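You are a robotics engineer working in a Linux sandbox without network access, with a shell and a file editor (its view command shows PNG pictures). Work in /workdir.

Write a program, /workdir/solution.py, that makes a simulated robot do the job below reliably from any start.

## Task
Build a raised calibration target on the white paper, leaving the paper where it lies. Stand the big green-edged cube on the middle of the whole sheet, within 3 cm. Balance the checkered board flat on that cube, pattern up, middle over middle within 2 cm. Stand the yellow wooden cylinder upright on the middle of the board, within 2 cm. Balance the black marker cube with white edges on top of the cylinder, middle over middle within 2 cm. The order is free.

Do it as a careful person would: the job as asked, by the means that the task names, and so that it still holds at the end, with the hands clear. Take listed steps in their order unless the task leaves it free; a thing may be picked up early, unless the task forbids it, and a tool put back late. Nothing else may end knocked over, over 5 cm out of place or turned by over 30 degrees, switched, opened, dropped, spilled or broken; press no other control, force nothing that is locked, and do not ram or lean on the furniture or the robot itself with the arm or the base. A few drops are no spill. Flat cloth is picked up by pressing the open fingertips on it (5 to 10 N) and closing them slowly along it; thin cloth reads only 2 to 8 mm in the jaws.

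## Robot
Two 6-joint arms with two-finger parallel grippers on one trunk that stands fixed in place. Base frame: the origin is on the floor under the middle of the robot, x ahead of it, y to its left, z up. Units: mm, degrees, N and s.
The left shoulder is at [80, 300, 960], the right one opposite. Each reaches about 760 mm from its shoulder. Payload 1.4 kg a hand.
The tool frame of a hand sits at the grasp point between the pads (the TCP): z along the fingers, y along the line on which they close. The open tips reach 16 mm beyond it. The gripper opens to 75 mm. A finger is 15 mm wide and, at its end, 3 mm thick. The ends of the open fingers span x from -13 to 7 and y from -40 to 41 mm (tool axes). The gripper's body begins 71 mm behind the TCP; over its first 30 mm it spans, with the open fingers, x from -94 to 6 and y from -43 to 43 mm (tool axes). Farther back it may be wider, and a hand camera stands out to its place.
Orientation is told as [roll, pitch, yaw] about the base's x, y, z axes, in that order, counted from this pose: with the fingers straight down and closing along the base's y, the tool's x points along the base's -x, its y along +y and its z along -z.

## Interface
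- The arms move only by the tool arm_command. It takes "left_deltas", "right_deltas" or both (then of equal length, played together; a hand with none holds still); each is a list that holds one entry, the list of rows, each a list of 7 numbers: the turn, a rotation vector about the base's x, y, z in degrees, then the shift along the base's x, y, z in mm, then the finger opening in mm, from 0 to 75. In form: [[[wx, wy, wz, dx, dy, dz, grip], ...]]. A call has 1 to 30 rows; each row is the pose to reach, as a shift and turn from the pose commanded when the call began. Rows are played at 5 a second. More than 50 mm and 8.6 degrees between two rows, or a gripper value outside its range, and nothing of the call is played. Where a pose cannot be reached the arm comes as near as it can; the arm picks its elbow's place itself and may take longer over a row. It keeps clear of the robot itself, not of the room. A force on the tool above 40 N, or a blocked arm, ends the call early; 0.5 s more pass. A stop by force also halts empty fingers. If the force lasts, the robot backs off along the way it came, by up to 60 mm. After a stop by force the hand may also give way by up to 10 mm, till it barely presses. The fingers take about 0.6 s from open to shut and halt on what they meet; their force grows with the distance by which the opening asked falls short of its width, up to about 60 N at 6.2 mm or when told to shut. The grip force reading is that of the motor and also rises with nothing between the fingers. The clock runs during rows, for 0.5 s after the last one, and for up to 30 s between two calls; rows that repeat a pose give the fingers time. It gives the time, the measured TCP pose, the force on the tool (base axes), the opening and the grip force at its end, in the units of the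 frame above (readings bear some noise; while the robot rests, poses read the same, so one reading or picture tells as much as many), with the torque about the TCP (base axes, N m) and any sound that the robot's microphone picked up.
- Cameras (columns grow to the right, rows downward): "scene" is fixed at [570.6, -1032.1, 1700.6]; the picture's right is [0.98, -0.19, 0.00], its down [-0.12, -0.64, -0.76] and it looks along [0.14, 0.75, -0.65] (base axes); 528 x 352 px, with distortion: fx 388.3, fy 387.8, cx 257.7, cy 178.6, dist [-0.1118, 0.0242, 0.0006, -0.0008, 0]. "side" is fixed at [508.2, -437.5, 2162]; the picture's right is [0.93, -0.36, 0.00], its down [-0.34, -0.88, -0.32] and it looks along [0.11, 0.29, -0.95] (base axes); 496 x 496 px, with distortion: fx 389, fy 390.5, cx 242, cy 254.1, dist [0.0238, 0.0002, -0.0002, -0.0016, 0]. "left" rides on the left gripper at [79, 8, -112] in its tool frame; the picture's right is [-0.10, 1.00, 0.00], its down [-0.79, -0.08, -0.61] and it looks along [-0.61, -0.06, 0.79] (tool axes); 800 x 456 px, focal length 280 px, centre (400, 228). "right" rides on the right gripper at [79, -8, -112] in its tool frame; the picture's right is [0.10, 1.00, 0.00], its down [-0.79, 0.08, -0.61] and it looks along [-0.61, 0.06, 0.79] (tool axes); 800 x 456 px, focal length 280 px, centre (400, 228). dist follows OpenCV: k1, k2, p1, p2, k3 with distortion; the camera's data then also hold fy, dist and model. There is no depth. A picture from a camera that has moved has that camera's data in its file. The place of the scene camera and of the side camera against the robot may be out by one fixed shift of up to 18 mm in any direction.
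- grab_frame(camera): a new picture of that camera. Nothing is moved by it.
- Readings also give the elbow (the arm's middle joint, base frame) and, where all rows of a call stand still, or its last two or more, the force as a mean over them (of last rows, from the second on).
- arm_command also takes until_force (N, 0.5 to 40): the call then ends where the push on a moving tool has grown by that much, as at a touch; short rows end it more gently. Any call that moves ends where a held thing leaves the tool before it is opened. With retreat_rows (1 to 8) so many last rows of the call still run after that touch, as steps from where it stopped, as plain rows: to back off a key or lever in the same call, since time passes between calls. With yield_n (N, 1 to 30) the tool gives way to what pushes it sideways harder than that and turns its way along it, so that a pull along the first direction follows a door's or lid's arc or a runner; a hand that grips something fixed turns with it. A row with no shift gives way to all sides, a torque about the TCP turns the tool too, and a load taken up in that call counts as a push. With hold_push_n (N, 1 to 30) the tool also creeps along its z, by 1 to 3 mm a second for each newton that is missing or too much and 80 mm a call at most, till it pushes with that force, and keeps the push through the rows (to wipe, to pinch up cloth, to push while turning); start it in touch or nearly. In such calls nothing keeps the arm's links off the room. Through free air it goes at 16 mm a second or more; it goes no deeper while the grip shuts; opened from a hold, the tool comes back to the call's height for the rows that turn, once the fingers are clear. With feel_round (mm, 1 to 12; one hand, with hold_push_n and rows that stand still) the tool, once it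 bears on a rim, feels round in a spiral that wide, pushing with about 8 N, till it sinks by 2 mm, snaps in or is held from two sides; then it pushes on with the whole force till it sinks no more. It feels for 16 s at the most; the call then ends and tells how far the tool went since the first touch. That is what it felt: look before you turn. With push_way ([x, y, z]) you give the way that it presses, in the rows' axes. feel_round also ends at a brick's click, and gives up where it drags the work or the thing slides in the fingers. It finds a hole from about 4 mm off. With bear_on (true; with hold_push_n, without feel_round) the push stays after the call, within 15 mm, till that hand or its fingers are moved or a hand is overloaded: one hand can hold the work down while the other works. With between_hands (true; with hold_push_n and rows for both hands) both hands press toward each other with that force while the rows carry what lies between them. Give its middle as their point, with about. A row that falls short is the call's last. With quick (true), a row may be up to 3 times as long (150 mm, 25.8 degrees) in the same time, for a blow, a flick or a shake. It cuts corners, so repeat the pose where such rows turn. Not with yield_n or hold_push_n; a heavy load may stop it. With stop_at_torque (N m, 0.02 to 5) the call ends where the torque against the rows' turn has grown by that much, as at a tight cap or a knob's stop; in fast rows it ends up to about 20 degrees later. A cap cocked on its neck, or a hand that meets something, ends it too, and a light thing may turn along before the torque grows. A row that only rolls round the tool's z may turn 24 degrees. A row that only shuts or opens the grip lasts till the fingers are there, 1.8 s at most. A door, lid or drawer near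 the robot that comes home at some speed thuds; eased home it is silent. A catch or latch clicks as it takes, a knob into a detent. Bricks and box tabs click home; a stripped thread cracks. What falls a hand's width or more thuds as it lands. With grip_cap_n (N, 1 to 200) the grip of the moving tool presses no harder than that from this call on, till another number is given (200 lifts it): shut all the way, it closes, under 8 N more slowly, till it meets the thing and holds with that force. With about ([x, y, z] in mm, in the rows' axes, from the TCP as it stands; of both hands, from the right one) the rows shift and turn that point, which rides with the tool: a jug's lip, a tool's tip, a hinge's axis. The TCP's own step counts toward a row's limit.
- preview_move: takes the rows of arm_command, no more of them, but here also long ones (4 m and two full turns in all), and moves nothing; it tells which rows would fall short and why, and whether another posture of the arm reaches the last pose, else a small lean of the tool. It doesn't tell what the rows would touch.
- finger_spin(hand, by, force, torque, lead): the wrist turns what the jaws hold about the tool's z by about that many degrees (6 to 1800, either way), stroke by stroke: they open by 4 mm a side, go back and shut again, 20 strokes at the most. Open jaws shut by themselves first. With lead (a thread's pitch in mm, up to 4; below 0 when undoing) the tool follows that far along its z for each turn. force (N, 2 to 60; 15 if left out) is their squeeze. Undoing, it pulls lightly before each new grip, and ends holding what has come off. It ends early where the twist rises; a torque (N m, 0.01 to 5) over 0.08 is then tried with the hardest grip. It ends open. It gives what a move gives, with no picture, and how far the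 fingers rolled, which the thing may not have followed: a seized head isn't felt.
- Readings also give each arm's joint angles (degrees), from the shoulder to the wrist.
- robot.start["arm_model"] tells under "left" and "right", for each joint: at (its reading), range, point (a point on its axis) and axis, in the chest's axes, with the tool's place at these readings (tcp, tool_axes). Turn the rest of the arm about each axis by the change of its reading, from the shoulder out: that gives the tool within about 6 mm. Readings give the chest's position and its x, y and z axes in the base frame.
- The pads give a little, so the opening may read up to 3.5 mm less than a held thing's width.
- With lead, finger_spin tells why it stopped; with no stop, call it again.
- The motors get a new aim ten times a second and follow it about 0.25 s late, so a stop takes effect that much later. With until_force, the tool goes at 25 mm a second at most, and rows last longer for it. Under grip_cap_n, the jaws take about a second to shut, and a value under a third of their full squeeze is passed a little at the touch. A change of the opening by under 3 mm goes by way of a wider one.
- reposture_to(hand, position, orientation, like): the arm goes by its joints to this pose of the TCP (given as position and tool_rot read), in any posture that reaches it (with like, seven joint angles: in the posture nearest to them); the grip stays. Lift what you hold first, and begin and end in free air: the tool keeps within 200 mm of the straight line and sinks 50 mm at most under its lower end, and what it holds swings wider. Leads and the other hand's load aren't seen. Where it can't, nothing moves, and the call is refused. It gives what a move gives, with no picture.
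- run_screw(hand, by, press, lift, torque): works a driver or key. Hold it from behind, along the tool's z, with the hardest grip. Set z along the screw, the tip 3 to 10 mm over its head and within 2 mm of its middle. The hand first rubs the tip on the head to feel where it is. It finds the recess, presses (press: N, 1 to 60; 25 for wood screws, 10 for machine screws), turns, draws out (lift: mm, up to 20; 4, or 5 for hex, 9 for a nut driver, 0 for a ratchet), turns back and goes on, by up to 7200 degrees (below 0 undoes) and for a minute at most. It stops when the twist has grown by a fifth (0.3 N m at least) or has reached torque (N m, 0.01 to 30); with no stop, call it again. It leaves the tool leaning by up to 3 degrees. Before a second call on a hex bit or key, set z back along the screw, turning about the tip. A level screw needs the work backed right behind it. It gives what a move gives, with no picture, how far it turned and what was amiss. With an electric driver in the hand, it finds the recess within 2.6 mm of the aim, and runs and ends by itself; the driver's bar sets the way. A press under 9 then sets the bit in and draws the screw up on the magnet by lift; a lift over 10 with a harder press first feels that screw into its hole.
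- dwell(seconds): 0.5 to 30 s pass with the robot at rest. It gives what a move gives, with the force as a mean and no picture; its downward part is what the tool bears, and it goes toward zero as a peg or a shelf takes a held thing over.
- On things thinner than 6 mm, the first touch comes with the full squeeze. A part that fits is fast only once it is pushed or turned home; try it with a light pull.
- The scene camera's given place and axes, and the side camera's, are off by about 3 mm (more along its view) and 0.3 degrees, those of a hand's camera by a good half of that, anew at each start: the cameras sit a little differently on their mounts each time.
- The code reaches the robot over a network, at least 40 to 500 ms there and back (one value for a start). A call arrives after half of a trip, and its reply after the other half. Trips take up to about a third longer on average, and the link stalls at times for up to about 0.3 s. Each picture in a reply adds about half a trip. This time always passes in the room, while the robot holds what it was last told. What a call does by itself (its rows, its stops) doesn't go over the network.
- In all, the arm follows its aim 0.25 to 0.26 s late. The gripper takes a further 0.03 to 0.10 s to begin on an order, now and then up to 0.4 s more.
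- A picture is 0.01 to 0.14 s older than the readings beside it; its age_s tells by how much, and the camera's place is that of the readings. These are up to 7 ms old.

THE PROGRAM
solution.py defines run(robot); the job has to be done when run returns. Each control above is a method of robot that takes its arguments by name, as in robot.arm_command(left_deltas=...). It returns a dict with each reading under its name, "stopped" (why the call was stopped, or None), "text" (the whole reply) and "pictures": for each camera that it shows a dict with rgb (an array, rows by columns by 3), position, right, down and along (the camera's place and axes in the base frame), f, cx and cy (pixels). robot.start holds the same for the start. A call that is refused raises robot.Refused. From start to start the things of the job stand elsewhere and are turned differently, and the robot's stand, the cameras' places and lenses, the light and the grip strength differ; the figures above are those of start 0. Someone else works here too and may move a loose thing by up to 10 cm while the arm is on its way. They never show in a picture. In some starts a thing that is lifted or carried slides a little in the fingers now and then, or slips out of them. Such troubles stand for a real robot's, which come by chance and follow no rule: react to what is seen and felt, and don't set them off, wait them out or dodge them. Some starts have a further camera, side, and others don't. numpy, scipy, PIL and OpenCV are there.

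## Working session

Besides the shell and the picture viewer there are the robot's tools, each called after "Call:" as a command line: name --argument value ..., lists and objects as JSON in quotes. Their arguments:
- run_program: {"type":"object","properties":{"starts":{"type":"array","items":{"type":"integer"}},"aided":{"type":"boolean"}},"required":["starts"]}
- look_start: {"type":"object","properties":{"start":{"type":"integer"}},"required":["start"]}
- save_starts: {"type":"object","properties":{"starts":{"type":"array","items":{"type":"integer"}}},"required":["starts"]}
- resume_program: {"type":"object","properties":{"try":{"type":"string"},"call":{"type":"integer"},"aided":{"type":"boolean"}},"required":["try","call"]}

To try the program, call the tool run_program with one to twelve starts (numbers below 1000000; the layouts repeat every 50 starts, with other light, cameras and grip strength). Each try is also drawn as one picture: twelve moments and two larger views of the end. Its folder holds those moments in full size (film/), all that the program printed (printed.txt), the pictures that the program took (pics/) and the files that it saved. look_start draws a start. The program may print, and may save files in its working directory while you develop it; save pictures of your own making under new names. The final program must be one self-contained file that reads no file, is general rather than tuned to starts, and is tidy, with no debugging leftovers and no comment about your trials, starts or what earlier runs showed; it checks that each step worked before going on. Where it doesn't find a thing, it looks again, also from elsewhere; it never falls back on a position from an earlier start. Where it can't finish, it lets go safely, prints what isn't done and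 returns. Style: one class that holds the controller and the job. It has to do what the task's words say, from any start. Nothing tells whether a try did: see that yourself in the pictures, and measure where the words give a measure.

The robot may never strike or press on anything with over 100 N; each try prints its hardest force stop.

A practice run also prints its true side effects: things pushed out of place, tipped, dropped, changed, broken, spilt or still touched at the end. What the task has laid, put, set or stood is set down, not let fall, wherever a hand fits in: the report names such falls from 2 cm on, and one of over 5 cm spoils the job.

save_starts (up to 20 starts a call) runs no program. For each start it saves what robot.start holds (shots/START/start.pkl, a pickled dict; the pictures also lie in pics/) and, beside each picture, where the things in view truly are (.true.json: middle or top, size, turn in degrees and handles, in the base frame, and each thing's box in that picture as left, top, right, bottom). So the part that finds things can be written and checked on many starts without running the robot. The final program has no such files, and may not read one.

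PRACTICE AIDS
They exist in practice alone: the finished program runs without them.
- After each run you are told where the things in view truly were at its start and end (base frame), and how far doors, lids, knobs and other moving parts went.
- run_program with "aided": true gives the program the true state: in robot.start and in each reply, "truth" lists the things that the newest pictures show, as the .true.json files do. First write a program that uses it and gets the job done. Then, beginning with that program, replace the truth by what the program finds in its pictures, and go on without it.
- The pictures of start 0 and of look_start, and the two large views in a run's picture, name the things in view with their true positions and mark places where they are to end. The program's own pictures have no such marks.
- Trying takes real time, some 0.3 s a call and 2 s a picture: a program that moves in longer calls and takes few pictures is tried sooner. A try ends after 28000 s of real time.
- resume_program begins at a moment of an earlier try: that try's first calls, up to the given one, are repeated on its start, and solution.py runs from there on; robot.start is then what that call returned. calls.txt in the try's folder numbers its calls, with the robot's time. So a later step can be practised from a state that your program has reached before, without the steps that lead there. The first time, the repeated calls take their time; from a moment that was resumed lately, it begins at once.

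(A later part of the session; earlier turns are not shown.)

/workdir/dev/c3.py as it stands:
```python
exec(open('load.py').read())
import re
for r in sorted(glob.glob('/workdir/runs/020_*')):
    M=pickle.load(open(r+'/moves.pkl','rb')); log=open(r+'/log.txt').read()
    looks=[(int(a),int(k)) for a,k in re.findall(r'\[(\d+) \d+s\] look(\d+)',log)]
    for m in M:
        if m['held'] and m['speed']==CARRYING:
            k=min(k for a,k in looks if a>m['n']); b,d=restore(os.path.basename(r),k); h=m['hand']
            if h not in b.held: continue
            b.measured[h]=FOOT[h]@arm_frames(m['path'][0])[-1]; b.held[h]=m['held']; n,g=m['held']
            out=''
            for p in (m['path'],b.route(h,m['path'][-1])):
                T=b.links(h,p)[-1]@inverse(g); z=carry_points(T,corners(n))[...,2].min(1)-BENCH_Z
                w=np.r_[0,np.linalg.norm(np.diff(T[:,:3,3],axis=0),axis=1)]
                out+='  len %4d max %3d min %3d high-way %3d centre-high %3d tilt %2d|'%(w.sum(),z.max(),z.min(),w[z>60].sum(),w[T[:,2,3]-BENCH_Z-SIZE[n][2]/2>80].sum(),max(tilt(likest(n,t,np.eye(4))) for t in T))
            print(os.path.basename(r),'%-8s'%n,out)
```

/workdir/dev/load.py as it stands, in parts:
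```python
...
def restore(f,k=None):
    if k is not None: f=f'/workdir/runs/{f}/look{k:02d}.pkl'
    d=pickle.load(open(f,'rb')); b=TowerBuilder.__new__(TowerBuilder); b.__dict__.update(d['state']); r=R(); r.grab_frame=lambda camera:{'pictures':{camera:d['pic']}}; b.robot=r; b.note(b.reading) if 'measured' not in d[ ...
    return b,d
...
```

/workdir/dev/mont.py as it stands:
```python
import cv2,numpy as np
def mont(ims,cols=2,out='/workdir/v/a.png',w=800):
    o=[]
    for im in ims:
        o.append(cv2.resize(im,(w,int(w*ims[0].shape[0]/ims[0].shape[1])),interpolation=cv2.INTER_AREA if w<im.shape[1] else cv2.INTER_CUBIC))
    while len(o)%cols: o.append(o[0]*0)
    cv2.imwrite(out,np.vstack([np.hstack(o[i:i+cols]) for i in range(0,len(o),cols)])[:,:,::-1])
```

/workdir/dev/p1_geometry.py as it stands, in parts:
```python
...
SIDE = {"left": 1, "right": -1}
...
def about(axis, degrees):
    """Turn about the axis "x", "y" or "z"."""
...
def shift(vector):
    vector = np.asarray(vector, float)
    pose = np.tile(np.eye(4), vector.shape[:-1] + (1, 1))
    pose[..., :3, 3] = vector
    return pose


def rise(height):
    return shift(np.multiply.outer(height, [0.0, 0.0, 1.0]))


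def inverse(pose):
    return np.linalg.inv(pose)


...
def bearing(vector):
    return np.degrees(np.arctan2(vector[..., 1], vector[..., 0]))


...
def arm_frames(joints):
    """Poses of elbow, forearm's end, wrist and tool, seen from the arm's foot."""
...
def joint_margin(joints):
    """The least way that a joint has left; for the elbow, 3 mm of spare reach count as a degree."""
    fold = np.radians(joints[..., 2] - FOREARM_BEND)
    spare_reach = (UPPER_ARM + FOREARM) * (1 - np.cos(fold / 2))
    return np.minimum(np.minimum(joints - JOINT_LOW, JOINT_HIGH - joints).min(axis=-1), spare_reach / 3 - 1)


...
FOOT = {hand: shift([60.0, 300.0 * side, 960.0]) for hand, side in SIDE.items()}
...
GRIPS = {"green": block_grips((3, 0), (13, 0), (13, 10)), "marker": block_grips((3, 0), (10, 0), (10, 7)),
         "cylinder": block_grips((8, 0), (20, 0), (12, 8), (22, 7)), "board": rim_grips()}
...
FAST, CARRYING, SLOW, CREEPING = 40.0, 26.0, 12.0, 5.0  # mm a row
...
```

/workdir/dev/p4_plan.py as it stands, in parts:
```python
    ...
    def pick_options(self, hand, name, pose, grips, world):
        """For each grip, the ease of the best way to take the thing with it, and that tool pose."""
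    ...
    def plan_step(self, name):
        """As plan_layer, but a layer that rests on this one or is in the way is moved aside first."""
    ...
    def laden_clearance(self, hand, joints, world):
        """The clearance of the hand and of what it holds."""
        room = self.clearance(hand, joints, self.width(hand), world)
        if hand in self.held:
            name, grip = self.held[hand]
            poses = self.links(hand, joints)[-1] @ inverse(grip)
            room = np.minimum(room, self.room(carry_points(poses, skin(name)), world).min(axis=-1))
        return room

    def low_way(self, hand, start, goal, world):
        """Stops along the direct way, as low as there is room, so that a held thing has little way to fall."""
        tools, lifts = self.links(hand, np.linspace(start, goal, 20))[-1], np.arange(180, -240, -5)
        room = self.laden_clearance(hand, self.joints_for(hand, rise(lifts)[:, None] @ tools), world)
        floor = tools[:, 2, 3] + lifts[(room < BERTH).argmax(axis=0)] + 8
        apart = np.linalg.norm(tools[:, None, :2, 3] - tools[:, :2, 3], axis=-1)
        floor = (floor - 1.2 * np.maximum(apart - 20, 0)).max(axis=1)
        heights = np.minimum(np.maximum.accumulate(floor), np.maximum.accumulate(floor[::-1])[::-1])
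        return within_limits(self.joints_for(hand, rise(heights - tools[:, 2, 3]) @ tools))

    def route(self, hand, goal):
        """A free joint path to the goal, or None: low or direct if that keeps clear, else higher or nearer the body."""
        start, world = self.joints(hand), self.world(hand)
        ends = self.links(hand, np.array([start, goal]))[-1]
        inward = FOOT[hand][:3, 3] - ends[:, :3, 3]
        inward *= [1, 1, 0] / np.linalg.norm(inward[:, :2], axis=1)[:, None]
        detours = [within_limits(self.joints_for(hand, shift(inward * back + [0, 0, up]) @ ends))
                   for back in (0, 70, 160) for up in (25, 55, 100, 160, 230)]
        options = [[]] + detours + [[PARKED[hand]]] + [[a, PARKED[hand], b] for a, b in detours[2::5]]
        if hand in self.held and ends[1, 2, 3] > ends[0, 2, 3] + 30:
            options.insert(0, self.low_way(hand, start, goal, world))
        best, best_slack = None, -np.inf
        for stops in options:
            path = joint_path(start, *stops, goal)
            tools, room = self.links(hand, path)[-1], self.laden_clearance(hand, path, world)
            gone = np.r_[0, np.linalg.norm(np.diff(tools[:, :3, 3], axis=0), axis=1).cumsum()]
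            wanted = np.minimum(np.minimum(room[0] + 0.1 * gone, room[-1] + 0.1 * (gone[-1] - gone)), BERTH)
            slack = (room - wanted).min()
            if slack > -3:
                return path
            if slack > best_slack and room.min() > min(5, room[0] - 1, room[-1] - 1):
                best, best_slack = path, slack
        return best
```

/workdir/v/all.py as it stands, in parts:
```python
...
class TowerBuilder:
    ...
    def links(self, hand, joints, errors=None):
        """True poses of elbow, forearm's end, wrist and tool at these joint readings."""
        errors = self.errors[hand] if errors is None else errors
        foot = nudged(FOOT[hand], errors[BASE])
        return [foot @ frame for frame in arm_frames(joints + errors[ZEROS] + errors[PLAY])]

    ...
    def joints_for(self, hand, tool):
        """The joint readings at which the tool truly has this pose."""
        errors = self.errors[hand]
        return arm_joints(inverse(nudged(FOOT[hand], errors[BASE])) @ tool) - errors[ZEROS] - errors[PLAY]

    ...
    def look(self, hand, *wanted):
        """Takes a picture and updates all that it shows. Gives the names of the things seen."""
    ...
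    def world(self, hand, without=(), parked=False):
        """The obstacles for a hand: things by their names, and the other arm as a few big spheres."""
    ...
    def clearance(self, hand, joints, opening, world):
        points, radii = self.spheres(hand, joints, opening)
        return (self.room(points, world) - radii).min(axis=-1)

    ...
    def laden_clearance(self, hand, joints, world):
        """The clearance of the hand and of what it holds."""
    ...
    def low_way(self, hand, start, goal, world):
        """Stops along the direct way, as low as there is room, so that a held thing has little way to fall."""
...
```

```bash
cd /workdir/dev; cat > c4.py <<'E'
exec(open('load.py').read())
import re
for r in ['020_start24','020_start54','020_start72']:
    r='/workdir/runs/'+r
    M=pickle.load(open(r+'/moves.pkl','rb')); log=open(r+'/log.txt').read()
    looks=[(int(a),int(k)) for a,k in re.findall(r'\[(\d+) \d+s\] look(\d+)',log)]
    for m in M:
        if m['held'] and m['speed']==CARRYING and m['held'][0]=='board':
            k=min(k for a,k in looks if a>m['n']); b,d=restore(os.path.basename(r),k); h=m['hand']
            b.measured[h]=FOOT[h]@arm_frames(m['path'][0])[-1]; b.held[h]=m['held']; n,g=m['held']
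            w=b.world(h); st=b.low_way(h,m['path'][0],m['path'][-1],w); p=np.vstack([m['path'][0],st,m['path'][-1]])
            T=b.links(h,p)[-1]@inverse(g)
            print(r); print('z',T[:,2,3].round()); print('room',b.laden_clearance(h,p,w).round()); print('hand',b.clearance(h,p,18,w).round()); print('margin',joint_margin(p).round()); print(p[[0,5,10,15,-1]])
E
python c4.py
```

```text
/workdir/runs/020_start24
z [916. 925. 934. 956. 976. 983. 984. 985. 984. 985. 982. 982. 983. 984. 985. 986. 987. 988. 989. 989. 986. 960.]
room [23. 32. 43. 47. 42. 39. 35. 36. 34. 36. 35. 36. 40. 41. 39. 37. 36. 35. 34. 36. 40. 24.]
hand [ 56.  64.  73.  87. 100. 100.  96.  94.  79.  67.  54.  46.  43.  41.  39.  37.  36.  35.  34.  36.  40.  24.]
margin [29. 29. 29. 29. 29. 29. 29. 29. 29. 29. 29. 29. 29. 29. 29. 29. 29. 29. 29. 29. 29. 26.]
[[-64.6  36.5 110.7 -43.9   3.6 -88.6]
 [-54.7  30.2 106.7 -36.6  -7.3 -88.8]
 [-42.6  33.9 106.7 -44.3 -20.7 -89. ]
 [-30.4  37.3 106.2 -51.1 -34.1 -89.2]
 [-18.2  45.2 105.8 -62.4 -47.5 -89.4]]
/workdir/runs/020_start54
z [ 898. 1086. 1085. 1059. 1033. 1008.  987.  988.  988.  988.  989.  989.  989.  990.  990.  990.  991.  991.  984.  977.  970.  960.]
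room [ 21.  28.  47.  65.  86. 105.  80.  70.  57.  50.  42.  36.  35.  35.  34.  34.  35.  40.  39.  39.  41.  30.]
hand [ 32. 111. 131. 148. 136. 105.  80.  79.  67.  53.  42.  36.  35.  35.  34.  34.  35.  40.  39.  39.  42.  34.]
margin [26. 25. 26. 26. 26. 26. 26. 26. 26. 26. 26. 27. 27. 27. 27. 27. 27. 27. 27. 27. 27. 25.]
[[-60.8  52.3 100.7 -54.1 -14.1 -92.5]
 [-51.4  36.  101.6 -40.  -19.7 -92.1]
 [-39.8  37.7 106.5 -48.1 -26.6 -91.5]
 [-28.2  36.8 110.4 -52.4 -33.5 -91. ]
 [-16.7  41.2 114.7 -62.6 -40.3 -90.5]]
/workdir/runs/020_start72
z [ 903. 1091. 1094. 1082. 1056. 1020.  985.  984.  984.  985.  985.  985.  986.  986.  986.  987.  987.  987.  987.  981.  962.  960.]
room [ 26. -24.   1.  31.  58.  87.  79.  63.  51.  45.  44.  44.  44.  45.  43.  35.  34.  33.  34.  40.  33.  30.]
hand [ 39.  56.  83. 105. 129. 122.  86.  84.  74.  63.  56.  52.  50.  49.  43.  35.  34.  33.  34.  40.  33.  30.]
margin [26. 26. 26. 26. 26. 26. 26. 26. 26. 26. 27. 27. 27. 27. 27. 27. 27. 27. 27. 25. 20. 19.]
[[-64.9  55.4  92.8 -51.7  -9.  -92. ]
 [-52.   37.4  96.2 -38.2 -17.9 -91.8]
 [-36.   38.6 106.2 -50.8 -29.1 -91.5]
 [-20.   35.5 114.1 -56.9 -40.3 -91.2]
 [ -4.   37.6 122.3 -68.7 -51.4 -90.9]]
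```

```bash
cd /workdir/dev; python - <<'E'
s=open('p4_plan.py').read()
def sub(a,b):
    global s
    assert s.count(a)==1,a; s=s.replace(a,b)
sub('''        if hand in self.held and ends[1, 2, 3] > ends[0, 2, 3] + 30:
            options.insert(0, self.low_way(hand, start, goal, world))
''','''        if hand in self.held:
            options.insert(1, self.low_way(hand, start, goal))
''')
sub('def low_way(self, hand, start, goal, world):','def low_way(self, hand, start, goal):')
sub('''        room = self.laden_clearance(hand, self.joints_for(hand, rise(lifts)[:, None] @ tools), world)
''','''        world = self.world(hand)
        del world["arm"]
        room = self.laden_clearance(hand, self.joints_for(hand, rise(lifts)[:, None] @ tools), world)
''')
sub('None: low or direct if that keeps clear','None: direct or low if that keeps clear')
open('p4_plan.py','w').write(s)
E
python c3.py | grep -E "green|board" | cut -c5-; cat > c5.py <<'E'
exec(open('load.py').read())
b,d=restore('025_start106',max(int(f[-6:-4]) for f in glob.glob('/workdir/runs/025_start106/look*.pkl'))); b.fallen=set(); b.unrest=0
print(b.things['cylinder'], bearing(b.things['cylinder'][:3,2]))
p=b.plan_step('cylinder'); print({k:v for k,v in p.items() if k in ('ease','hand','relay','tool')})
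for x in (620,660,700,730):
  for y in (-180,-90):
    o=[]
    for a in range(0,180,30):
        b.things['cylinder']=shift([x,y-(0 if y<-100 else -250),878])@about('z',a)@about('y',90)
        o.append(max(b.pick_options(h,'cylinder',b.things['cylinder'],GRIPS['cylinder'][0],b.world(h,('cylinder',),parked=True))[0].max() for h in SIDE))
    print(x,b.things['cylinder'][1,3],np.array(o))
E
python c5.py
```

```text
start24 green      len  329 max  35 min  28 high-way   0 centre-high   0 tilt  4|  len  329 max  35 min  28 high-way   0 centre-high   0 tilt  4|
start24 board      len  452 max 145 min  23 high-way 420 centre-high 420 tilt 14|  len  398 max 119 min  23 high-way 356 centre-high 356 tilt 14|
start25 green      len  352 max  55 min  28 high-way   0 centre-high   0 tilt  4|  len  312 max  36 min  28 high-way   0 centre-high   0 tilt  4|
start25 board      len  528 max 145 min  21 high-way 493 centre-high 493 tilt 15|  len  452 max 108 min  21 high-way 363 centre-high 363 tilt 15|
start27 green      len  205 max  30 min  27 high-way   0 centre-high   0 tilt  3|  len  205 max  30 min  27 high-way   0 centre-high   0 tilt  3|
start27 green      len   94 max  55 min  29 high-way   0 centre-high   0 tilt  9|  len   45 max  39 min  29 high-way   0 centre-high   0 tilt  9|
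start27 board      len  563 max 145 min  22 high-way 532 centre-high 532 tilt 16|  len  495 max 113 min  22 high-way 385 centre-high 385 tilt 16|
start28 green      len  230 max  36 min  29 high-way   0 centre-high   0 tilt  0|  len  230 max  36 min  29 high-way   0 centre-high   0 tilt  0|
start28 board      len  437 max 115 min  20 high-way 361 centre-high 361 tilt 15|  len  407 max  94 min  20 high-way 282 centre-high 282 tilt 15|
start29 green      len  419 max 119 min  28 high-way 360 centre-high 319 tilt  0|  len  368 max  84 min  28 high-way 295 centre-high 125 tilt  0|
start29 board      len  492 max 145 min  26 high-way 460 centre-high 453 tilt  5|  len  404 max  95 min  26 high-way 300 centre-high 248 tilt  5|
start53 green      len  235 max  30 min  28 high-way   0 centre-high   0 tilt  3|  len  235 max  30 min  28 high-way   0 centre-high   0 tilt  3|
start53 board      len  537 max 145 min  19 high-way 498 centre-high 506 tilt 15|  len  460 max 105 min  19 high-way 355 centre-high 355 tilt 15|
start54 green      len  317 max  55 min  28 high-way   0 centre-high   0 tilt  5|  len  278 max  36 min  28 high-way   0 centre-high   0 tilt  5|
start54 board      len  531 max 145 min  21 high-way 495 centre-high 485 tilt  5|  len  461 max 120 min  21 high-way 365 centre-high 308 tilt  5|
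start55 green      len  291 max  55 min  28 high-way   0 centre-high   0 tilt  6|  len  251 max  36 min  28 high-way   0 centre-high   0 tilt  6|
start55 board      len  338 max 115 min  24 high-way 291 centre-high 258 tilt 12|  len  327 max 115 min  24 high-way 247 centre-high 221 tilt 12|
start57 green      len  236 max  42 min  29 high-way   0 centre-high   0 tilt  0|  len  236 max  42 min  29 high-way   0 centre-high   0 tilt  0|
start57 board      len  715 max 190 min  23 high-way 684 centre-high 677 tilt 21|  len  551 max 120 min  23 high-way 338 centre-high 355 tilt 21|
start6 green      len  331 max  69 min  28 high-way 218 centre-high   0 tilt  0|  len  298 max  54 min  28 high-way   0 centre-high   0 tilt  0|
start6 board      len  599 max 145 min  19 high-way 538 centre-high 515 tilt  5|  len  499 max 106 min  19 high-way 455 centre-high 442 tilt  5|
start6 board      len  191 max 115 min  81 high-way 191 centre-high 191 tilt  0|  len  171 max 116 min  81 high-way 171 centre-high 171 tilt  0|
start69 green      len   66 max  30 min  28 high-way   0 centre-high   0 tilt  1|  len   66 max  30 min  28 high-way   0 centre-high   0 tilt  1|
start69 green      len  415 max  85 min  30 high-way 357 centre-high 317 tilt  0|  len  366 max  79 min  30 high-way 218 centre-high   0 tilt  0|
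start69 board      len  289 max 115 min  23 high-way 234 centre-high 220 tilt 16|  len  268 max  97 min  23 high-way 168 centre-high 154 tilt 16|
start72 green      len  294 max  56 min  28 high-way   0 centre-high   0 tilt  0|  len  294 max  56 min  28 high-way   0 centre-high   0 tilt  0|
start72 board      len  674 max 145 min  26 high-way 626 centre-high 602 tilt  5|  len  579 max 117 min  26 high-way 413 centre-high 380 tilt  5|
[[  -0.     0.7   -0.7  724. ]
 [  -0.    -0.7   -0.7 -170.9]
 [  -1.     0.     0.   877.9]
 [   0.     0.     0.     1. ]] -133.03729091747144
{'ease': np.float64(0.4113819559953509), 'hand': 'right', 'tool': array([[  -0.5,   -0.5,    0.7,  707.6],
       [  -0.3,    0.9,    0.4, -179.2],
       [  -0.8,    0. ,   -0.6,  882.6],
       [   0. ,    0. ,    0. ,    1. ]]), 'relay': True}
620 -180.0 [ 0.7  0.7  0.7  0.6 -0.1  0.6]
620 160.0 [0.7 0.7 0.6 0.6 0.7 0.7]
660 -180.0 [ 0.7  0.7  0.7  0.3 -0.   0.5]
660 160.0 [0.7 0.7 0.6 0.5 0.7 0.7]
700 -180.0 [ 0.7  0.7  0.6 -0.1 -0.1  0.6]
700 160.0 [ 0.7  0.6 -0.1 -0.1  0.6  0.7]
730 -180.0 [ 0.6  0.5  0.3 -0.1 -0.1  0.4]
730 160.0 [ 0.6  0.4 -0.1 -0.1  0.3  0.5]
```

```bash
cd /workdir/dev; ls -la; cat mk.sh; wc -l p*.py; cat devwrap.py
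```

```text
total 416
drwxr-xr-x 4 agent agent  4096 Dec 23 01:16 .
drwxr-xr-x 8 agent agent  4096 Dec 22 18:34 ..
-rw-r--r-- 1 agent agent  1312 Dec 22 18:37 a1.py
-rw-r--r-- 1 agent agent  1288 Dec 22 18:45 a2.py
-rw-r--r-- 1 agent agent  1912 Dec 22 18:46 a3.py
-rw-r--r-- 1 agent agent   955 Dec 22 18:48 a4.py
-rw-r--r-- 1 agent agent  1630 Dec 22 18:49 a5.py
-rw-r--r-- 1 agent agent  1184 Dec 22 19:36 a6.py
-rw-r--r-- 1 agent agent  1013 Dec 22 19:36 a7.py
-rw-r--r-- 1 agent agent  1899 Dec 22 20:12 b1.py
-rw-r--r-- 1 agent agent  1467 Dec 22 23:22 b2.py
-rw-r--r-- 1 agent agent   983 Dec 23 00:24 c1.py
-rw-r--r-- 1 agent agent  1524 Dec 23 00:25 c2.py
-rw-r--r-- 1 agent agent  1069 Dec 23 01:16 c3.py
-rw-r--r-- 1 agent agent   933 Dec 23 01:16 c4.py
-rw-r--r-- 1 agent agent   720 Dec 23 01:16 c5.py
-rw-r--r-- 1 agent agent  4827 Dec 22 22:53 devwrap.py
-rw-r--r-- 1 agent agent   955 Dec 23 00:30 droptest.py
-rw-r--r-- 1 agent agent  1160 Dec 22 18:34 e1.py
-rw-r--r-- 1 agent agent  1168 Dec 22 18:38 e2.py
-rw-r--r-- 1 agent agent  1645 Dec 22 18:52 e3.py
-rw-r--r-- 1 agent agent  1141 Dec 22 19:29 e4.py
-rw-r--r-- 1 agent agent 41595 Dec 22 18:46 err.pkl
-rw-r--r-- 1 agent agent  3523 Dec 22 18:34 kin0.py
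-rw-r--r-- 1 agent agent 87850 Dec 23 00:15 last_dev.py
-rw-r--r-- 1 agent agent  2824 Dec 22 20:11 load.py
-rw-r--r-- 1 agent agent   683 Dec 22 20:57 m1.py
-rw-r--r-- 1 agent agent   839 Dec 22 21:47 m2.py
-rw-r--r-- 1 agent agent   721 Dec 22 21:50 m3.py
-rw-r--r-- 1 agent agent   697 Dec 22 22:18 m4.py
-rw-r--r-- 1 agent agent  1781 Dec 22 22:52 m5.py
-rw-r--r-- 1 agent agent   795 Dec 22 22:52 m6.py
-rw-r--r-- 1 agent agent   175 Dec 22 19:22 mk.sh
-rw-r--r-- 1 agent agent   382 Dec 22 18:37 mont.py
drwxr-xr-x 2 agent agent  4096 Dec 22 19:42 old
drwxr-xr-x 2 agent agent  4096 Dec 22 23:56 old2
-rw-r--r-- 1 agent agent 15340 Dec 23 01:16 p1_geometry.py
-rw-r--r-- 1 agent agent 16283 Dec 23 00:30 p2_vision.py
-rw-r--r-- 1 agent agent 12410 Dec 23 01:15 p3_sense.py
-rw-r--r-- 1 agent agent 17686 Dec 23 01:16 p4_plan.py
-rw-r--r-- 1 agent agent  7429 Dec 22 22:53 p5_move.py
-rw-r--r-- 1 agent agent 16250 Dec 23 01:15 p6_job.py
-rw-r--r-- 1 agent agent   726 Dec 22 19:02 t1.py
-rw-r--r-- 1 agent agent   972 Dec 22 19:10 t2.py
-rw-r--r-- 1 agent agent   626 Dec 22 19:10 t3.py
-rw-r--r-- 1 agent agent  1056 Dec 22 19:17 t4.py
-rw-r--r-- 1 agent agent  1583 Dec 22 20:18 t5.py
-rw-r--r-- 1 agent agent  1146 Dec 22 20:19 t6.py
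-rw-r--r-- 1 agent agent  5353 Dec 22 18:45 vis0.py
-rw-r--r-- 1 agent agent   711 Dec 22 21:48 x1.py
-rw-r--r-- 1 agent agent  1120 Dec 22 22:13 x2.py
-rw-r--r-- 1 agent agent  2218 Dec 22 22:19 x3.py
-rw-r--r-- 1 agent agent   391 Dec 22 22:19 x3h.py
-rw-r--r-- 1 agent agent  1832 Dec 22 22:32 x4.py
cd /workdir/dev; cat p[0-9]_*.py > ../solution.py; [ "$1" = final ] || cat devwrap.py >> ../solution.py; python -c "import ast;ast.parse(open('/workdir/solution.py').read())"
  343 p1_geometry.py
  312 p2_vision.py
  245 p3_sense.py
  286 p4_plan.py
  125 p5_move.py
  325 p6_job.py
 1636 total


import pickle, time, traceback
np.set_printoptions(precision=1,suppress=True,linewidth=200)
def true_things(T):
    o={}
    for t in T or []:
        n={'calibration board':'board','marker cube':'marker','wooden cylinder':'cylinder','paper sheet':'paper','test cube':'green'}.get(t['name'])
        if n=='green' and t['size'][0]<50: n='blue' if t['size'][0]>35 else None
        if n: o[n]=t
    return o
class Spy:
    def __init__(s,r): s.r=r; s.start=r.start; s.Refused=r.Refused; s.n=0; s.last=None
    def arm_command(s,**k): s.n+=1; return s.r.arm_command(**k)
    def reposture_to(s,**k): s.n+=1; return s.r.reposture_to(**k)
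    def grab_frame(s,**k): s.n+=1; s.last=s.r.grab_frame(**k); return s.last
class Dev(TowerBuilder):
    def report(s): print('offsets',np.array([s.offset(n) for n in LAYERS]))
    log=[]; k=0
    def say(s,*a): print('[%d %.0fs]'%(s.robot.n,s.reading['time_s']),*a,file=open('log.txt','a'))
    def attempt(s,step,*a):
        def logged():
            try: return step(*a)
            except RuntimeError as e: s.say('Setback',e); raise
        return super().attempt(logged)
    def take_view(s,hand):
        s.view=super().take_view(hand)
        return s.view
    def follow(s,hand,path,speed,bearing_load=True):
        q0=s.joints(hand); a0=arm_joints(inverse(FOOT[hand])@s.command[hand])
        try: super().follow(hand,path,speed,bearing_load)
        finally:
            s.log.append(dict(hand=hand,path=path,speed=speed,q0=q0,a0=a0,q=s.joints(hand),a=arm_joints(inverse(FOOT[hand])@s.command[hand]),held=s.held.get(hand),sag=s.sag[hand].copy(),bl=bearing_load,raw=s.reading[hand+'_joint angles'],n=s.robot.n))
            pickle.dump(s.log,open('moves.pkl','wb'))
    def play(s,hand,poses,openings):
        t=super().play(hand,poses,openings)
        if t: s.say('TROUBLE',t,len(poses),[l for l in s.reading['text'].split('\n') if 'reach' in l or 'sound' in l or 'hear' in l])
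        return t
    def restate(s,hand,pose):
        t=s.reading['time_s']; m=s.measured[hand]; super().restate(hand,pose); s.say('RESTATE',hand,'dt %.1f'%(s.reading['time_s']-t),'moved',step_between(m,s.measured[hand]),'dev',step_between(s.measured[hand],pose),s.reading['stopped'])
    def look(s,hand,*w):
        import copy
        state=copy.deepcopy({k:v for k,v in s.__dict__.items() if k not in ('robot','view','reading')}); state['reading']={k:v for k,v in s.reading.items() if k!='pictures'}
        held=dict(s.held); seen=super().look(hand,*w); T=true_things(s.robot.last.get('truth')); sc=s.scene(); o=''
        for n in SIZE:
            if n in seen:
                o+=' '+n[:3]
                if n in T: o+=str(sc[n][:3,3]-T[n]['centre'])+('t%d/%s'%(tilt(likest(n,sc[n],np.eye(4))),T[n].get('tilt')) if T[n].get('tilt') else '')
        for h,(n,g) in s.held.items(): o+=' grip%s'%step_between(inverse(held[h][1]),inverse(g))
        if 'edge' in seen: o+=' edge %.1f'%s.edge
        pic=s.robot.last['pictures'][hand]; im=pic['rgb'].copy()
        for n,p in sc.items():
            for j,(ch,e) in enumerate(edge_sets(s.view,n,p)):
                for u in project(s.view,e[:,:3])[0] if len(e) else []: cv2.circle(im,(int(round(u[0])),int(round(u[1]))),0,((255,0,0) if n in seen else (0,0,255)),-1)
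        cv2.putText(im,'%d %s'%(s.k,hand),(5,445),0,.7,(255,255,0),2)
        cv2.imwrite('look%02d.jpg'%s.k,im[:,:,::-1],[cv2.IMWRITE_JPEG_QUALITY,92])
        pickle.dump(dict(state=state,hand=hand,wanted=w,pic=pic,truth=T),open('look%02d.pkl'%s.k,'wb'))
        s.say('look%d'%s.k,hand[0],o); s.k+=1
        return seen
    def tell(s,tag,hand,tool):
        s.say('  ',tag,hand[0],'miss',step_between(tool,s.tool(hand)),'F',np.array(s.reading[hand+'_ft_force']).round(),'w',s.width(hand),'at',tool[:3,3].round(),'el %d'%s.joints(hand)[2])
    def glide(s,hand,tool,speed,bearing_load=True): super().glide(hand,tool,speed,bearing_load); s.tell('glide' if bearing_load else 'unload',hand,tool)
    def travel(s,hand,goal,may_clear=True): super().travel(hand,goal,may_clear); s.tell('travel',hand,s.links(hand,goal)[-1])
    def set_fingers(s,hand,*o): super().set_fingers(hand,*o); s.say('   fingers',hand[0],o[-1],s.width(hand),s.reading[hand+'_grip_force'])
    def plan_step(s,name):
        p=super().plan_step(name)
        if 'hand' not in p: s.say('NO PLAN',name); return p
        t=p['stroke'][0] if 'stroke' in p else p['tool']
        s.say('PLAN',p['name'],'pull' if 'stroke' in p else 'relay' if p.get('relay') else 'direct',p['hand'],'ease %.2f pitch %d heading %d'%(p['ease'],np.degrees(np.arccos(-t[2,2])),bearing(t[:3,2])),'offsets',np.array([s.offset(n) for n in LAYERS]),'grip',p['grip'][:3,3] if 'grip' in p else '')
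        return p
def run(robot):
    b=Dev(Spy(robot))
    b.build()
    b.say('END offsets',np.array([b.offset(n) for n in LAYERS]))
```

```bash
cd /workdir/dev; sh mk.sh; cat p1_geometry.py
```

```text
"""Builds a raised calibration target on the paper: green cube, board, cylinder, marker cube.

The hand cameras fit edge models of the things. One Kalman filter joins these fits into the
things' places and into each arm's calibration. Grips and routes are chosen by searching a
kinematic and collision model. The board is too wide for the jaws, so it is first drawn over the
bench's front edge and then taken by its rim.

Units are mm and degrees. A pose is a 4 x 4 matrix in the base frame; most functions also take
stacks of poses.
"""
from itertools import product

import cv2
import numpy as np
from scipy.spatial.transform import Rotation

# ---------------------------------------------------------------- the things

BENCH_Z = 860.0
NEAREST_EDGE = 280.0
LAYERS = ("green", "board", "cylinder", "marker")
SIZE = {
    "paper": np.array([279.4, 215.9, 0.5]),
    "board": np.array([150.0, 110.0, 18.0]),
    "green": np.array([60.0, 60.0, 60.0]),
    "marker": np.array([50.0, 50.0, 50.0]),
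    "cylinder": np.array([36.0, 36.0, 70.0]),
    "blue": np.array([40.0, 40.0, 40.0]),
}
LABEL = {"paper": "paper", "board": "checkered board", "green": "green cube",
         "marker": "marker cube", "cylinder": "cylinder", "blue": "blue cube"}
WEIGHT = {"green": 1.4, "board": 2.0, "cylinder": 0.45, "marker": 1.0}  # N
SUPPORT = dict(zip(LAYERS, ("paper",) + LAYERS))
ALLOWED_OFFSET = {"green": 30.0, "board": 20.0, "cylinder": 20.0, "marker": 20.0}
WANTED_OFFSET = {"green": 25.0, "board": 11.0, "cylinder": 11.0, "marker": 11.0}

# Where a hand's camera looks first (y counts toward the hand's own side), and where it searches.
SURVEY_POINTS = [(480, 280), (620, 250), (580, 60), (470, 80)]
SEARCH_POINTS = [(x, y) for y in (0, -200, 200, -400, 400) for x in (420, 570, 720)]

# ---------------------------------------------------------------- the robot

SIDE = {"left": 1, "right": -1}
OTHER = {"left": "right", "right": "left"}
OPEN = 75.0
SHOULDER, UPPER_ARM, FOREARM, WRIST_LINK, FOREARM_BEND = 20.0, 264.0, 252.2, 73.9, 13.77
LEAST_FOLD = 10.0  # The elbow is never straightened further.
TCP_TO_WRIST = np.array([-43.6, 0.0, -166.6])
JOINT_LOW = np.array([-110.0, -80.0, 20.0, -88.0, -88.0, -118.0])
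JOINT_HIGH = np.array([110.0, 118.0, 172.0, 88.0, 88.0, 118.0])
COMPLIANCE = np.array([0.72, 0.72, 0.72, 5.7, 5.7, 5.7])  # degrees per N m
IDLE_LAG = np.array([0.2, 0.0, 0.15, 0.2, 0.28, 0.27])
LAG_PER_LEVER = np.array([0.0, 1.7, 0.85, 2.5, 2.5, 0.0])
HAND_MIDDLE = np.array([-30.0, 0.0, -100.0])
BERTH = 28.0  # The room that is left round a travelling hand.
ARM_BERTH = 100.0  # The radius of the room that is left to the other arm.
PLATFORM_MIDDLE, PLATFORM_HALF = np.array([20.0, 0.0, 835.0]), np.array([150.0, 425.0, 27.0])
FINGERS_DOWN = np.diag([-1.0, 1.0, -1.0, 1.0])

# Spheres (x, y, z, radius) in the tool frame; a finger's y counts from its inner face.
FINGER_SPHERES = np.array(
    [(x, 2.5, z, 2.5) for x in (-10.5, -3, 4.5) for z in (13.5, 0)]
    + [(x, 4, -15, 4) for x in (-15, -6, 3)] + [(x, 7, -32, 7) for x in (-30, -15, 0)]
    + [(x, 10, -48, 10) for x in (-52, -28, -3)] + [(x, 13, -62, 13) for x in (-78, -54, -30, -6)])
BODY_SPHERES = np.array(
    [(x, y, -86, 17) for x in (-79, -44, -9) for y in (-33, 0, 33)]
    + [(-44, 0, z, 32) for z in (-115, -142, -167)] + [(x, 0, -120, 7) for x in (5, 30, 55)])
CAMERA_SPHERE = {hand: (85, 8 * side, -120, 18) for hand, side in SIDE.items()}
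HAND_OUTLINE = np.array([(0, 0, -15), (-45, 0, -85), (-45, 0, -160), (55, 0, -120)])
FOREARM_SPHERES = np.array([(0, 0, z, 40) for z in (-252, -190, -126, -63, 0)])
WRIST_SPHERES = np.array([(0, 0, 35, 35), (45, 0, 0, 35)])
PARKED = {hand: np.array([40.0 * side, -10.0, 105.0, 50.0, 0.0, 0.0]) for hand, side in SIDE.items()}

# How far an arm may be from its readings: joint zeros, base pose, camera mount, joint play.
ARM_SPREAD = np.array([0.6, 0.6, 0.7, 3.0, 2.0, 3.0,
                       9.0, 3.0, 3.0, 0.4, 0.4, 0.1,
                       1.7, 1.7, 1.7, 0.2, 0.2, 0.2,
                       0.1, 0.1, 0.1, 0.15, 0.15, 0.15])
ZEROS, BASE, MOUNT, PLAY = (slice(i, i + 6) for i in (0, 6, 12, 18))

# The filter's state: the errors of both arms, then a small step of each thing's pose.
SLOT = {"left": slice(0, 24), "right": slice(24, 48),
        **{name: slice(48 + 6 * i, 54 + 6 * i) for i, name in enumerate(SIZE)}}
ANYWHERE, ANYWHERE_FLAT = [60, 60, 60, 30, 30, 30], [60, 60, 0.4, 0.25, 0.25, 30]


# ---------------------------------------------------------------- poses and kinematics

def about(axis, degrees):
    """Turn about the axis "x", "y" or "z"."""
    angle = np.radians(np.asarray(degrees, float))
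    i, j = {"x": (1, 2), "y": (2, 0), "z": (0, 1)}[axis]
    pose = np.tile(np.eye(4), angle.shape + (1, 1))
    pose[..., i, i] = pose[..., j, j] = np.cos(angle)
    pose[..., j, i], pose[..., i, j] = np.sin(angle), -np.sin(angle)
    return pose


def shift(vector):
    vector = np.asarray(vector, float)
    pose = np.tile(np.eye(4), vector.shape[:-1] + (1, 1))
    pose[..., :3, 3] = vector
    return pose


def rise(height):
    return shift(np.multiply.outer(height, [0.0, 0.0, 1.0]))


def inverse(pose):
    return np.linalg.inv(pose)


def carry_points(pose, points):
    return points @ np.swapaxes(pose[..., :3, :3], -1, -2) + pose[..., None, :3, 3]


def nudged(pose, step):
    """The pose shifted by step[:3] and turned about its own origin by the vector step[3:]."""
    result = pose.copy()
    result[:3, 3] += step[:3]
    result[:3, :3] = cv2.Rodrigues(np.radians(step[3:]))[0] @ pose[:3, :3]
    return result


def step_between(start, end):
    """The step for which nudged(start, step) is end."""
    turn = Rotation.from_matrix(end[:3, :3] @ start[:3, :3].T).as_rotvec(degrees=True)
    return np.r_[end[:3, 3] - start[:3, 3], turn]


def distance(a, b):
    return float(np.linalg.norm(a[:3, 3] - b[:3, 3]))


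def bearing(vector):
    return np.degrees(np.arctan2(vector[..., 1], vector[..., 0]))


def tilt(pose):
    return float(np.degrees(np.arccos(np.clip(pose[2, 2], -1, 1))))


def pointing(heading, pitch, roll=0.0):
    """Tool orientation: pitch 0 is straight down, 90 is level along the heading."""
    return about("z", heading) @ about("y", -np.asarray(pitch)) @ about("z", roll) @ FINGERS_DOWN


def read_pose(reply, hand):
    turn = np.eye(4)
    turn[:3, :3] = Rotation.from_euler("xyz", reply[f"{hand}_tool_rot"], degrees=True).as_matrix()
    return shift(reply[f"{hand}_position"]) @ turn @ FINGERS_DOWN


def arm_frames(joints):
    """Poses of elbow, forearm's end, wrist and tool, seen from the arm's foot."""
    swing, shoulder, elbow, pitch, yaw, roll = np.moveaxis(joints, -1, 0)
    upper = about("z", swing) @ shift([SHOULDER, 0, 0]) @ about("y", shoulder) @ rise(UPPER_ARM)
    fore = upper @ about("y", elbow - FOREARM_BEND) @ rise(FOREARM)
    wrist = fore @ about("y", pitch + FOREARM_BEND - 180) @ rise(-WRIST_LINK)
    tool = wrist @ about("x", yaw) @ about("z", roll) @ FINGERS_DOWN @ shift(-TCP_TO_WRIST)
    return upper, fore, wrist, tool


def arm_joints(tool):
    """Joint angles for a tool pose seen from the arm's foot; too far a pose gives a stretched arm."""
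    wrist = (tool @ shift(TCP_TO_WRIST))[..., :3, 3]
    swing = bearing(wrist)
    local = about("z", -swing) @ tool @ FINGERS_DOWN
    yaw = -np.arcsin(np.clip(local[..., 1, 2], -1, 1))
    lean = np.arctan2(local[..., 0, 2], local[..., 2, 2])
    roll = np.arctan2(local[..., 1, 0], local[..., 1, 1])
    out = np.hypot(wrist[..., 0], wrist[..., 1]) - SHOULDER + WRIST_LINK * np.sin(lean)
    up = wrist[..., 2] + WRIST_LINK * np.cos(lean)
    fold = (out ** 2 + up ** 2 - UPPER_ARM ** 2 - FOREARM ** 2) / (2 * UPPER_ARM * FOREARM)
    fold = np.arccos(np.clip(fold, -1, np.cos(np.radians(LEAST_FOLD))))
    shoulder = np.arctan2(out, up) - np.arctan2(FOREARM * np.sin(fold),
                                                UPPER_ARM + FOREARM * np.cos(fold))
    elbow = fold + np.radians(FOREARM_BEND)
    angles = np.degrees([shoulder, elbow, lean + np.pi - shoulder - elbow, yaw, roll])
    return np.stack([swing, *angles], axis=-1)


def levers(joints, point):
    """By how many metres a point of the tool frame rises for a radian of each joint."""
    up, down = ((arm_frames(joints[..., None, :] + step)[-1] @ shift(point))[..., 2, 3]
                for step in (np.eye(6), -np.eye(6)))
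    return (up - down) / np.radians(2) / 1000


def joint_lag(joints):
    """How far friction lets each joint trail its command; it grows with the weight that the joint bears."""
    return IDLE_LAG + LAG_PER_LEVER * np.abs(levers(joints, HAND_MIDDLE))


def load_sag(joints, name, grip):
    """How far each joint must be sent on to bear a held thing's weight."""
    return COMPLIANCE * WEIGHT[name] * levers(joints, inverse(grip)[:3, 3])


def within_limits(joints):
    return np.clip(joints, JOINT_LOW + 1, JOINT_HIGH - 1)


def joint_path(*stops):
    """Joint angles in small steps through the stops."""
    legs = [np.linspace(a, b, int(np.abs(b - a).max() / 1.5) + 2)[1:] for a, b in zip(stops, stops[1:])]
    return np.vstack([stops[0], *legs])


def joint_margin(joints):
    """The least way that a joint has left; for the elbow, 3 mm of spare reach count as a degree."""
    fold = np.radians(joints[..., 2] - FOREARM_BEND)
    spare_reach = (UPPER_ARM + FOREARM) * (1 - np.cos(fold / 2))
    return np.minimum(np.minimum(joints - JOINT_LOW, JOINT_HIGH - joints).min(axis=-1), spare_reach / 3 - 1)


def straight_line(start, end, spacing):
    step = step_between(start, end)
    count = int(max(np.linalg.norm(step[:3]) / spacing, np.linalg.norm(step[3:]) / 4)) + 1
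    return np.array([nudged(start, step * t) for t in np.linspace(0, 1, count + 1)])


FOOT = {hand: shift([60.0, 300.0 * side, 960.0]) for hand, side in SIDE.items()}


# ---------------------------------------------------------------- shapes

CUBE_TURNS = np.array([face @ about("z", spin) for spin in (0, 90, 180, 270) for face in (
    np.eye(4), about("x", 90), about("x", -90), about("y", 90), about("y", -90), about("x", 180))])


def corners(name):
    if name != "cylinder":
        return np.array(list(product((-0.5, 0.5), repeat=3))) * SIZE[name]
    angles = np.radians(np.arange(0, 360, 10))
    return np.array([(np.cos(a), np.sin(a), end) for a in angles for end in (-1, 1)]) * SIZE[name] / 2


def skin(name):
    """Points spread over a thing's surface."""
    axes = [np.linspace(-size / 2, size / 2, int(size / 28) + 2) for size in SIZE[name]]
    points = np.array(list(product(*axes)))
    if name == "cylinder":
        points[:, :2] *= SIZE[name][0] / 2 / np.maximum(np.hypot(*points.T[:2]), 1)[:, None]
    return points


def box_distance(points, half):
    outside = np.abs(points) - half
    return np.linalg.norm(np.maximum(outside, 0), axis=-1) + np.minimum(outside.max(axis=-1), 0)


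def thing_distance(name, pose, points):
    local = (points - pose[:3, 3]) @ pose[:3, :3]
    if name == "cylinder":
        local = np.stack([np.hypot(local[..., 0], local[..., 1]), local[..., 2]], axis=-1)
        return box_distance(local, SIZE[name][1:] / 2)
    return box_distance(local, SIZE[name] / 2)


def likest(name, pose, model):
    """Of the poses in which the thing looks just the same, the one turned most like model."""
    if name == "cylinder":
        axis = pose[:3, 2] * (1 if pose[:3, 2] @ model[:3, 2] >= 0 else -1)
        turn = Rotation.align_vectors([axis], [model[:3, 2]])[0].as_rotvec(degrees=True)
        return nudged(model, np.r_[pose[:3, 3] - model[:3, 3], turn])
    turns = {"board": np.eye(4)[None], "paper": about("z", [0, 180])}.get(name, CUBE_TURNS)
    options = pose @ turns
    return options[np.argmax((options[:, :3, :3] * model[:3, :3]).sum(axis=(1, 2)))]


def standing(name, place, yaw, level):
    return shift([place[0], place[1], level + SIZE[name][2] / 2]) @ about("z", yaw)


def top_of(name, pose):
    return float(carry_points(pose, corners(name))[:, 2].max())


def bottom_of(name, pose):
    return float(carry_points(pose, corners(name))[:, 2].min())


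# ---------------------------------------------------------------- grips

def block_grips(*seats):
    """Tool poses in an upright thing's frame with the jaws closing level, and what each costs.

    A seat is the TCP's height over the middle and how far it stays short of it.
    """
    choices = list(product(seats, range(-40, 96, 4)))
    return (np.array([rise(height) @ pointing(0, pitch) @ rise(-short) for (height, short), pitch in choices]),
            np.array([0.004 * height + 0.02 * short + 0.001 * abs(pitch - 30)
                      for (height, short), pitch in choices]))


def rim_grips():
    """Tool poses in the board's frame with the jaws round its rim, and what each costs."""
    half = SIZE["board"] / 2 - [RIM_DEPTH, RIM_DEPTH, 9]
    grips, costs = [], []
    for x, y, heading, roll in product(np.linspace(-1, 1, 7), np.linspace(-1, 1, 5), range(0, 360, 15), (-90, 90)):
        grip = shift(half * [x, y, 0]) @ pointing(heading, 90, roll)
        middle = inverse(grip)[:3, 3]
        parts = np.vstack([BODY_SPHERES, CAMERA_SPHERE["left"]])
        room = box_distance(carry_points(grip, parts[:, :3]), SIZE["board"] / 2) - parts[:, 3]
        pad = box_distance(carry_points(grip, PAD_CORNERS), SIZE["board"] / 2 + [0, 0, 50])
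        if max(abs(x), abs(y)) == 1 and room.min() > 12 and pad.max() < -3 and middle[2] > 0:
            grips.append(grip)
            costs.append(0.002 * np.linalg.norm(middle) + 0.003 * abs(middle[0]))
    return np.array(grips), np.array(costs)


RIM_DEPTH = 16.0
PAD_CORNERS = np.array(list(product((-9, 6), [0], (0, 14))))
GRIPS = {"green": block_grips((3, 0), (13, 0), (13, 10)), "marker": block_grips((3, 0), (10, 0), (10, 7)),
         "cylinder": block_grips((8, 0), (20, 0), (12, 8), (22, 7)), "board": rim_grips()}
GRIP_WIDTH = {"green": 60.0, "board": 18.0, "cylinder": 36.0, "marker": 50.0}
APPROACH_WIDTH = {"green": OPEN, "board": 52.0, "cylinder": OPEN, "marker": OPEN}
BACK_OFF, LIFT, HOVER = 60.0, 30.0, 10.0
FOOTHOLD = 16.0  # So far behind the bench's edge the overhanging board's middle stays.
HOOK_HEIGHT, HOOK_GAP, HOOK_LIFT = 5.0, 12.0, 50.0
LAST_PULL = 40.0  # With so much of the pull left, the board is looked at again.
FINGERTIP = np.array([7.0, 0.0, 16.0])
SIGHT = np.array([-0.30, 0.0, 0.95])  # Along this the hand camera sees past the fingers.
FAST, CARRYING, SLOW, CREEPING = 40.0, 26.0, 12.0, 5.0  # mm a row


def alike_frames(name, pose):
    """The frames in which a resting cube or cylinder may be gripped with the jaws closing level."""
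    pose = likest(name, pose, np.eye(4))
    if name != "cylinder":
        return pose @ about("z", range(0, 360, 90))
    if tilt(pose) < 45:
        return pose @ about("z", range(0, 360, 8))
    return shift(pose[:3, 3]) @ np.array([about("z", bearing(pose[:3, 2]) + end) @ about("y", 90) @ about("z", spin)
                                          for end in (0, 180) for spin in (0, 180)])


def hook_pose(side, pitch, aside, gap):
    """Tool pose with the fingertips behind a side of the board, given by a frame at its foot."""
    behind = (SIZE["board"][2] - HOOK_HEIGHT) * np.tan(np.radians(pitch)) + gap
    return side @ shift([behind, aside, HOOK_HEIGHT]) @ pointing(0, pitch) @ shift(-FINGERTIP)
```

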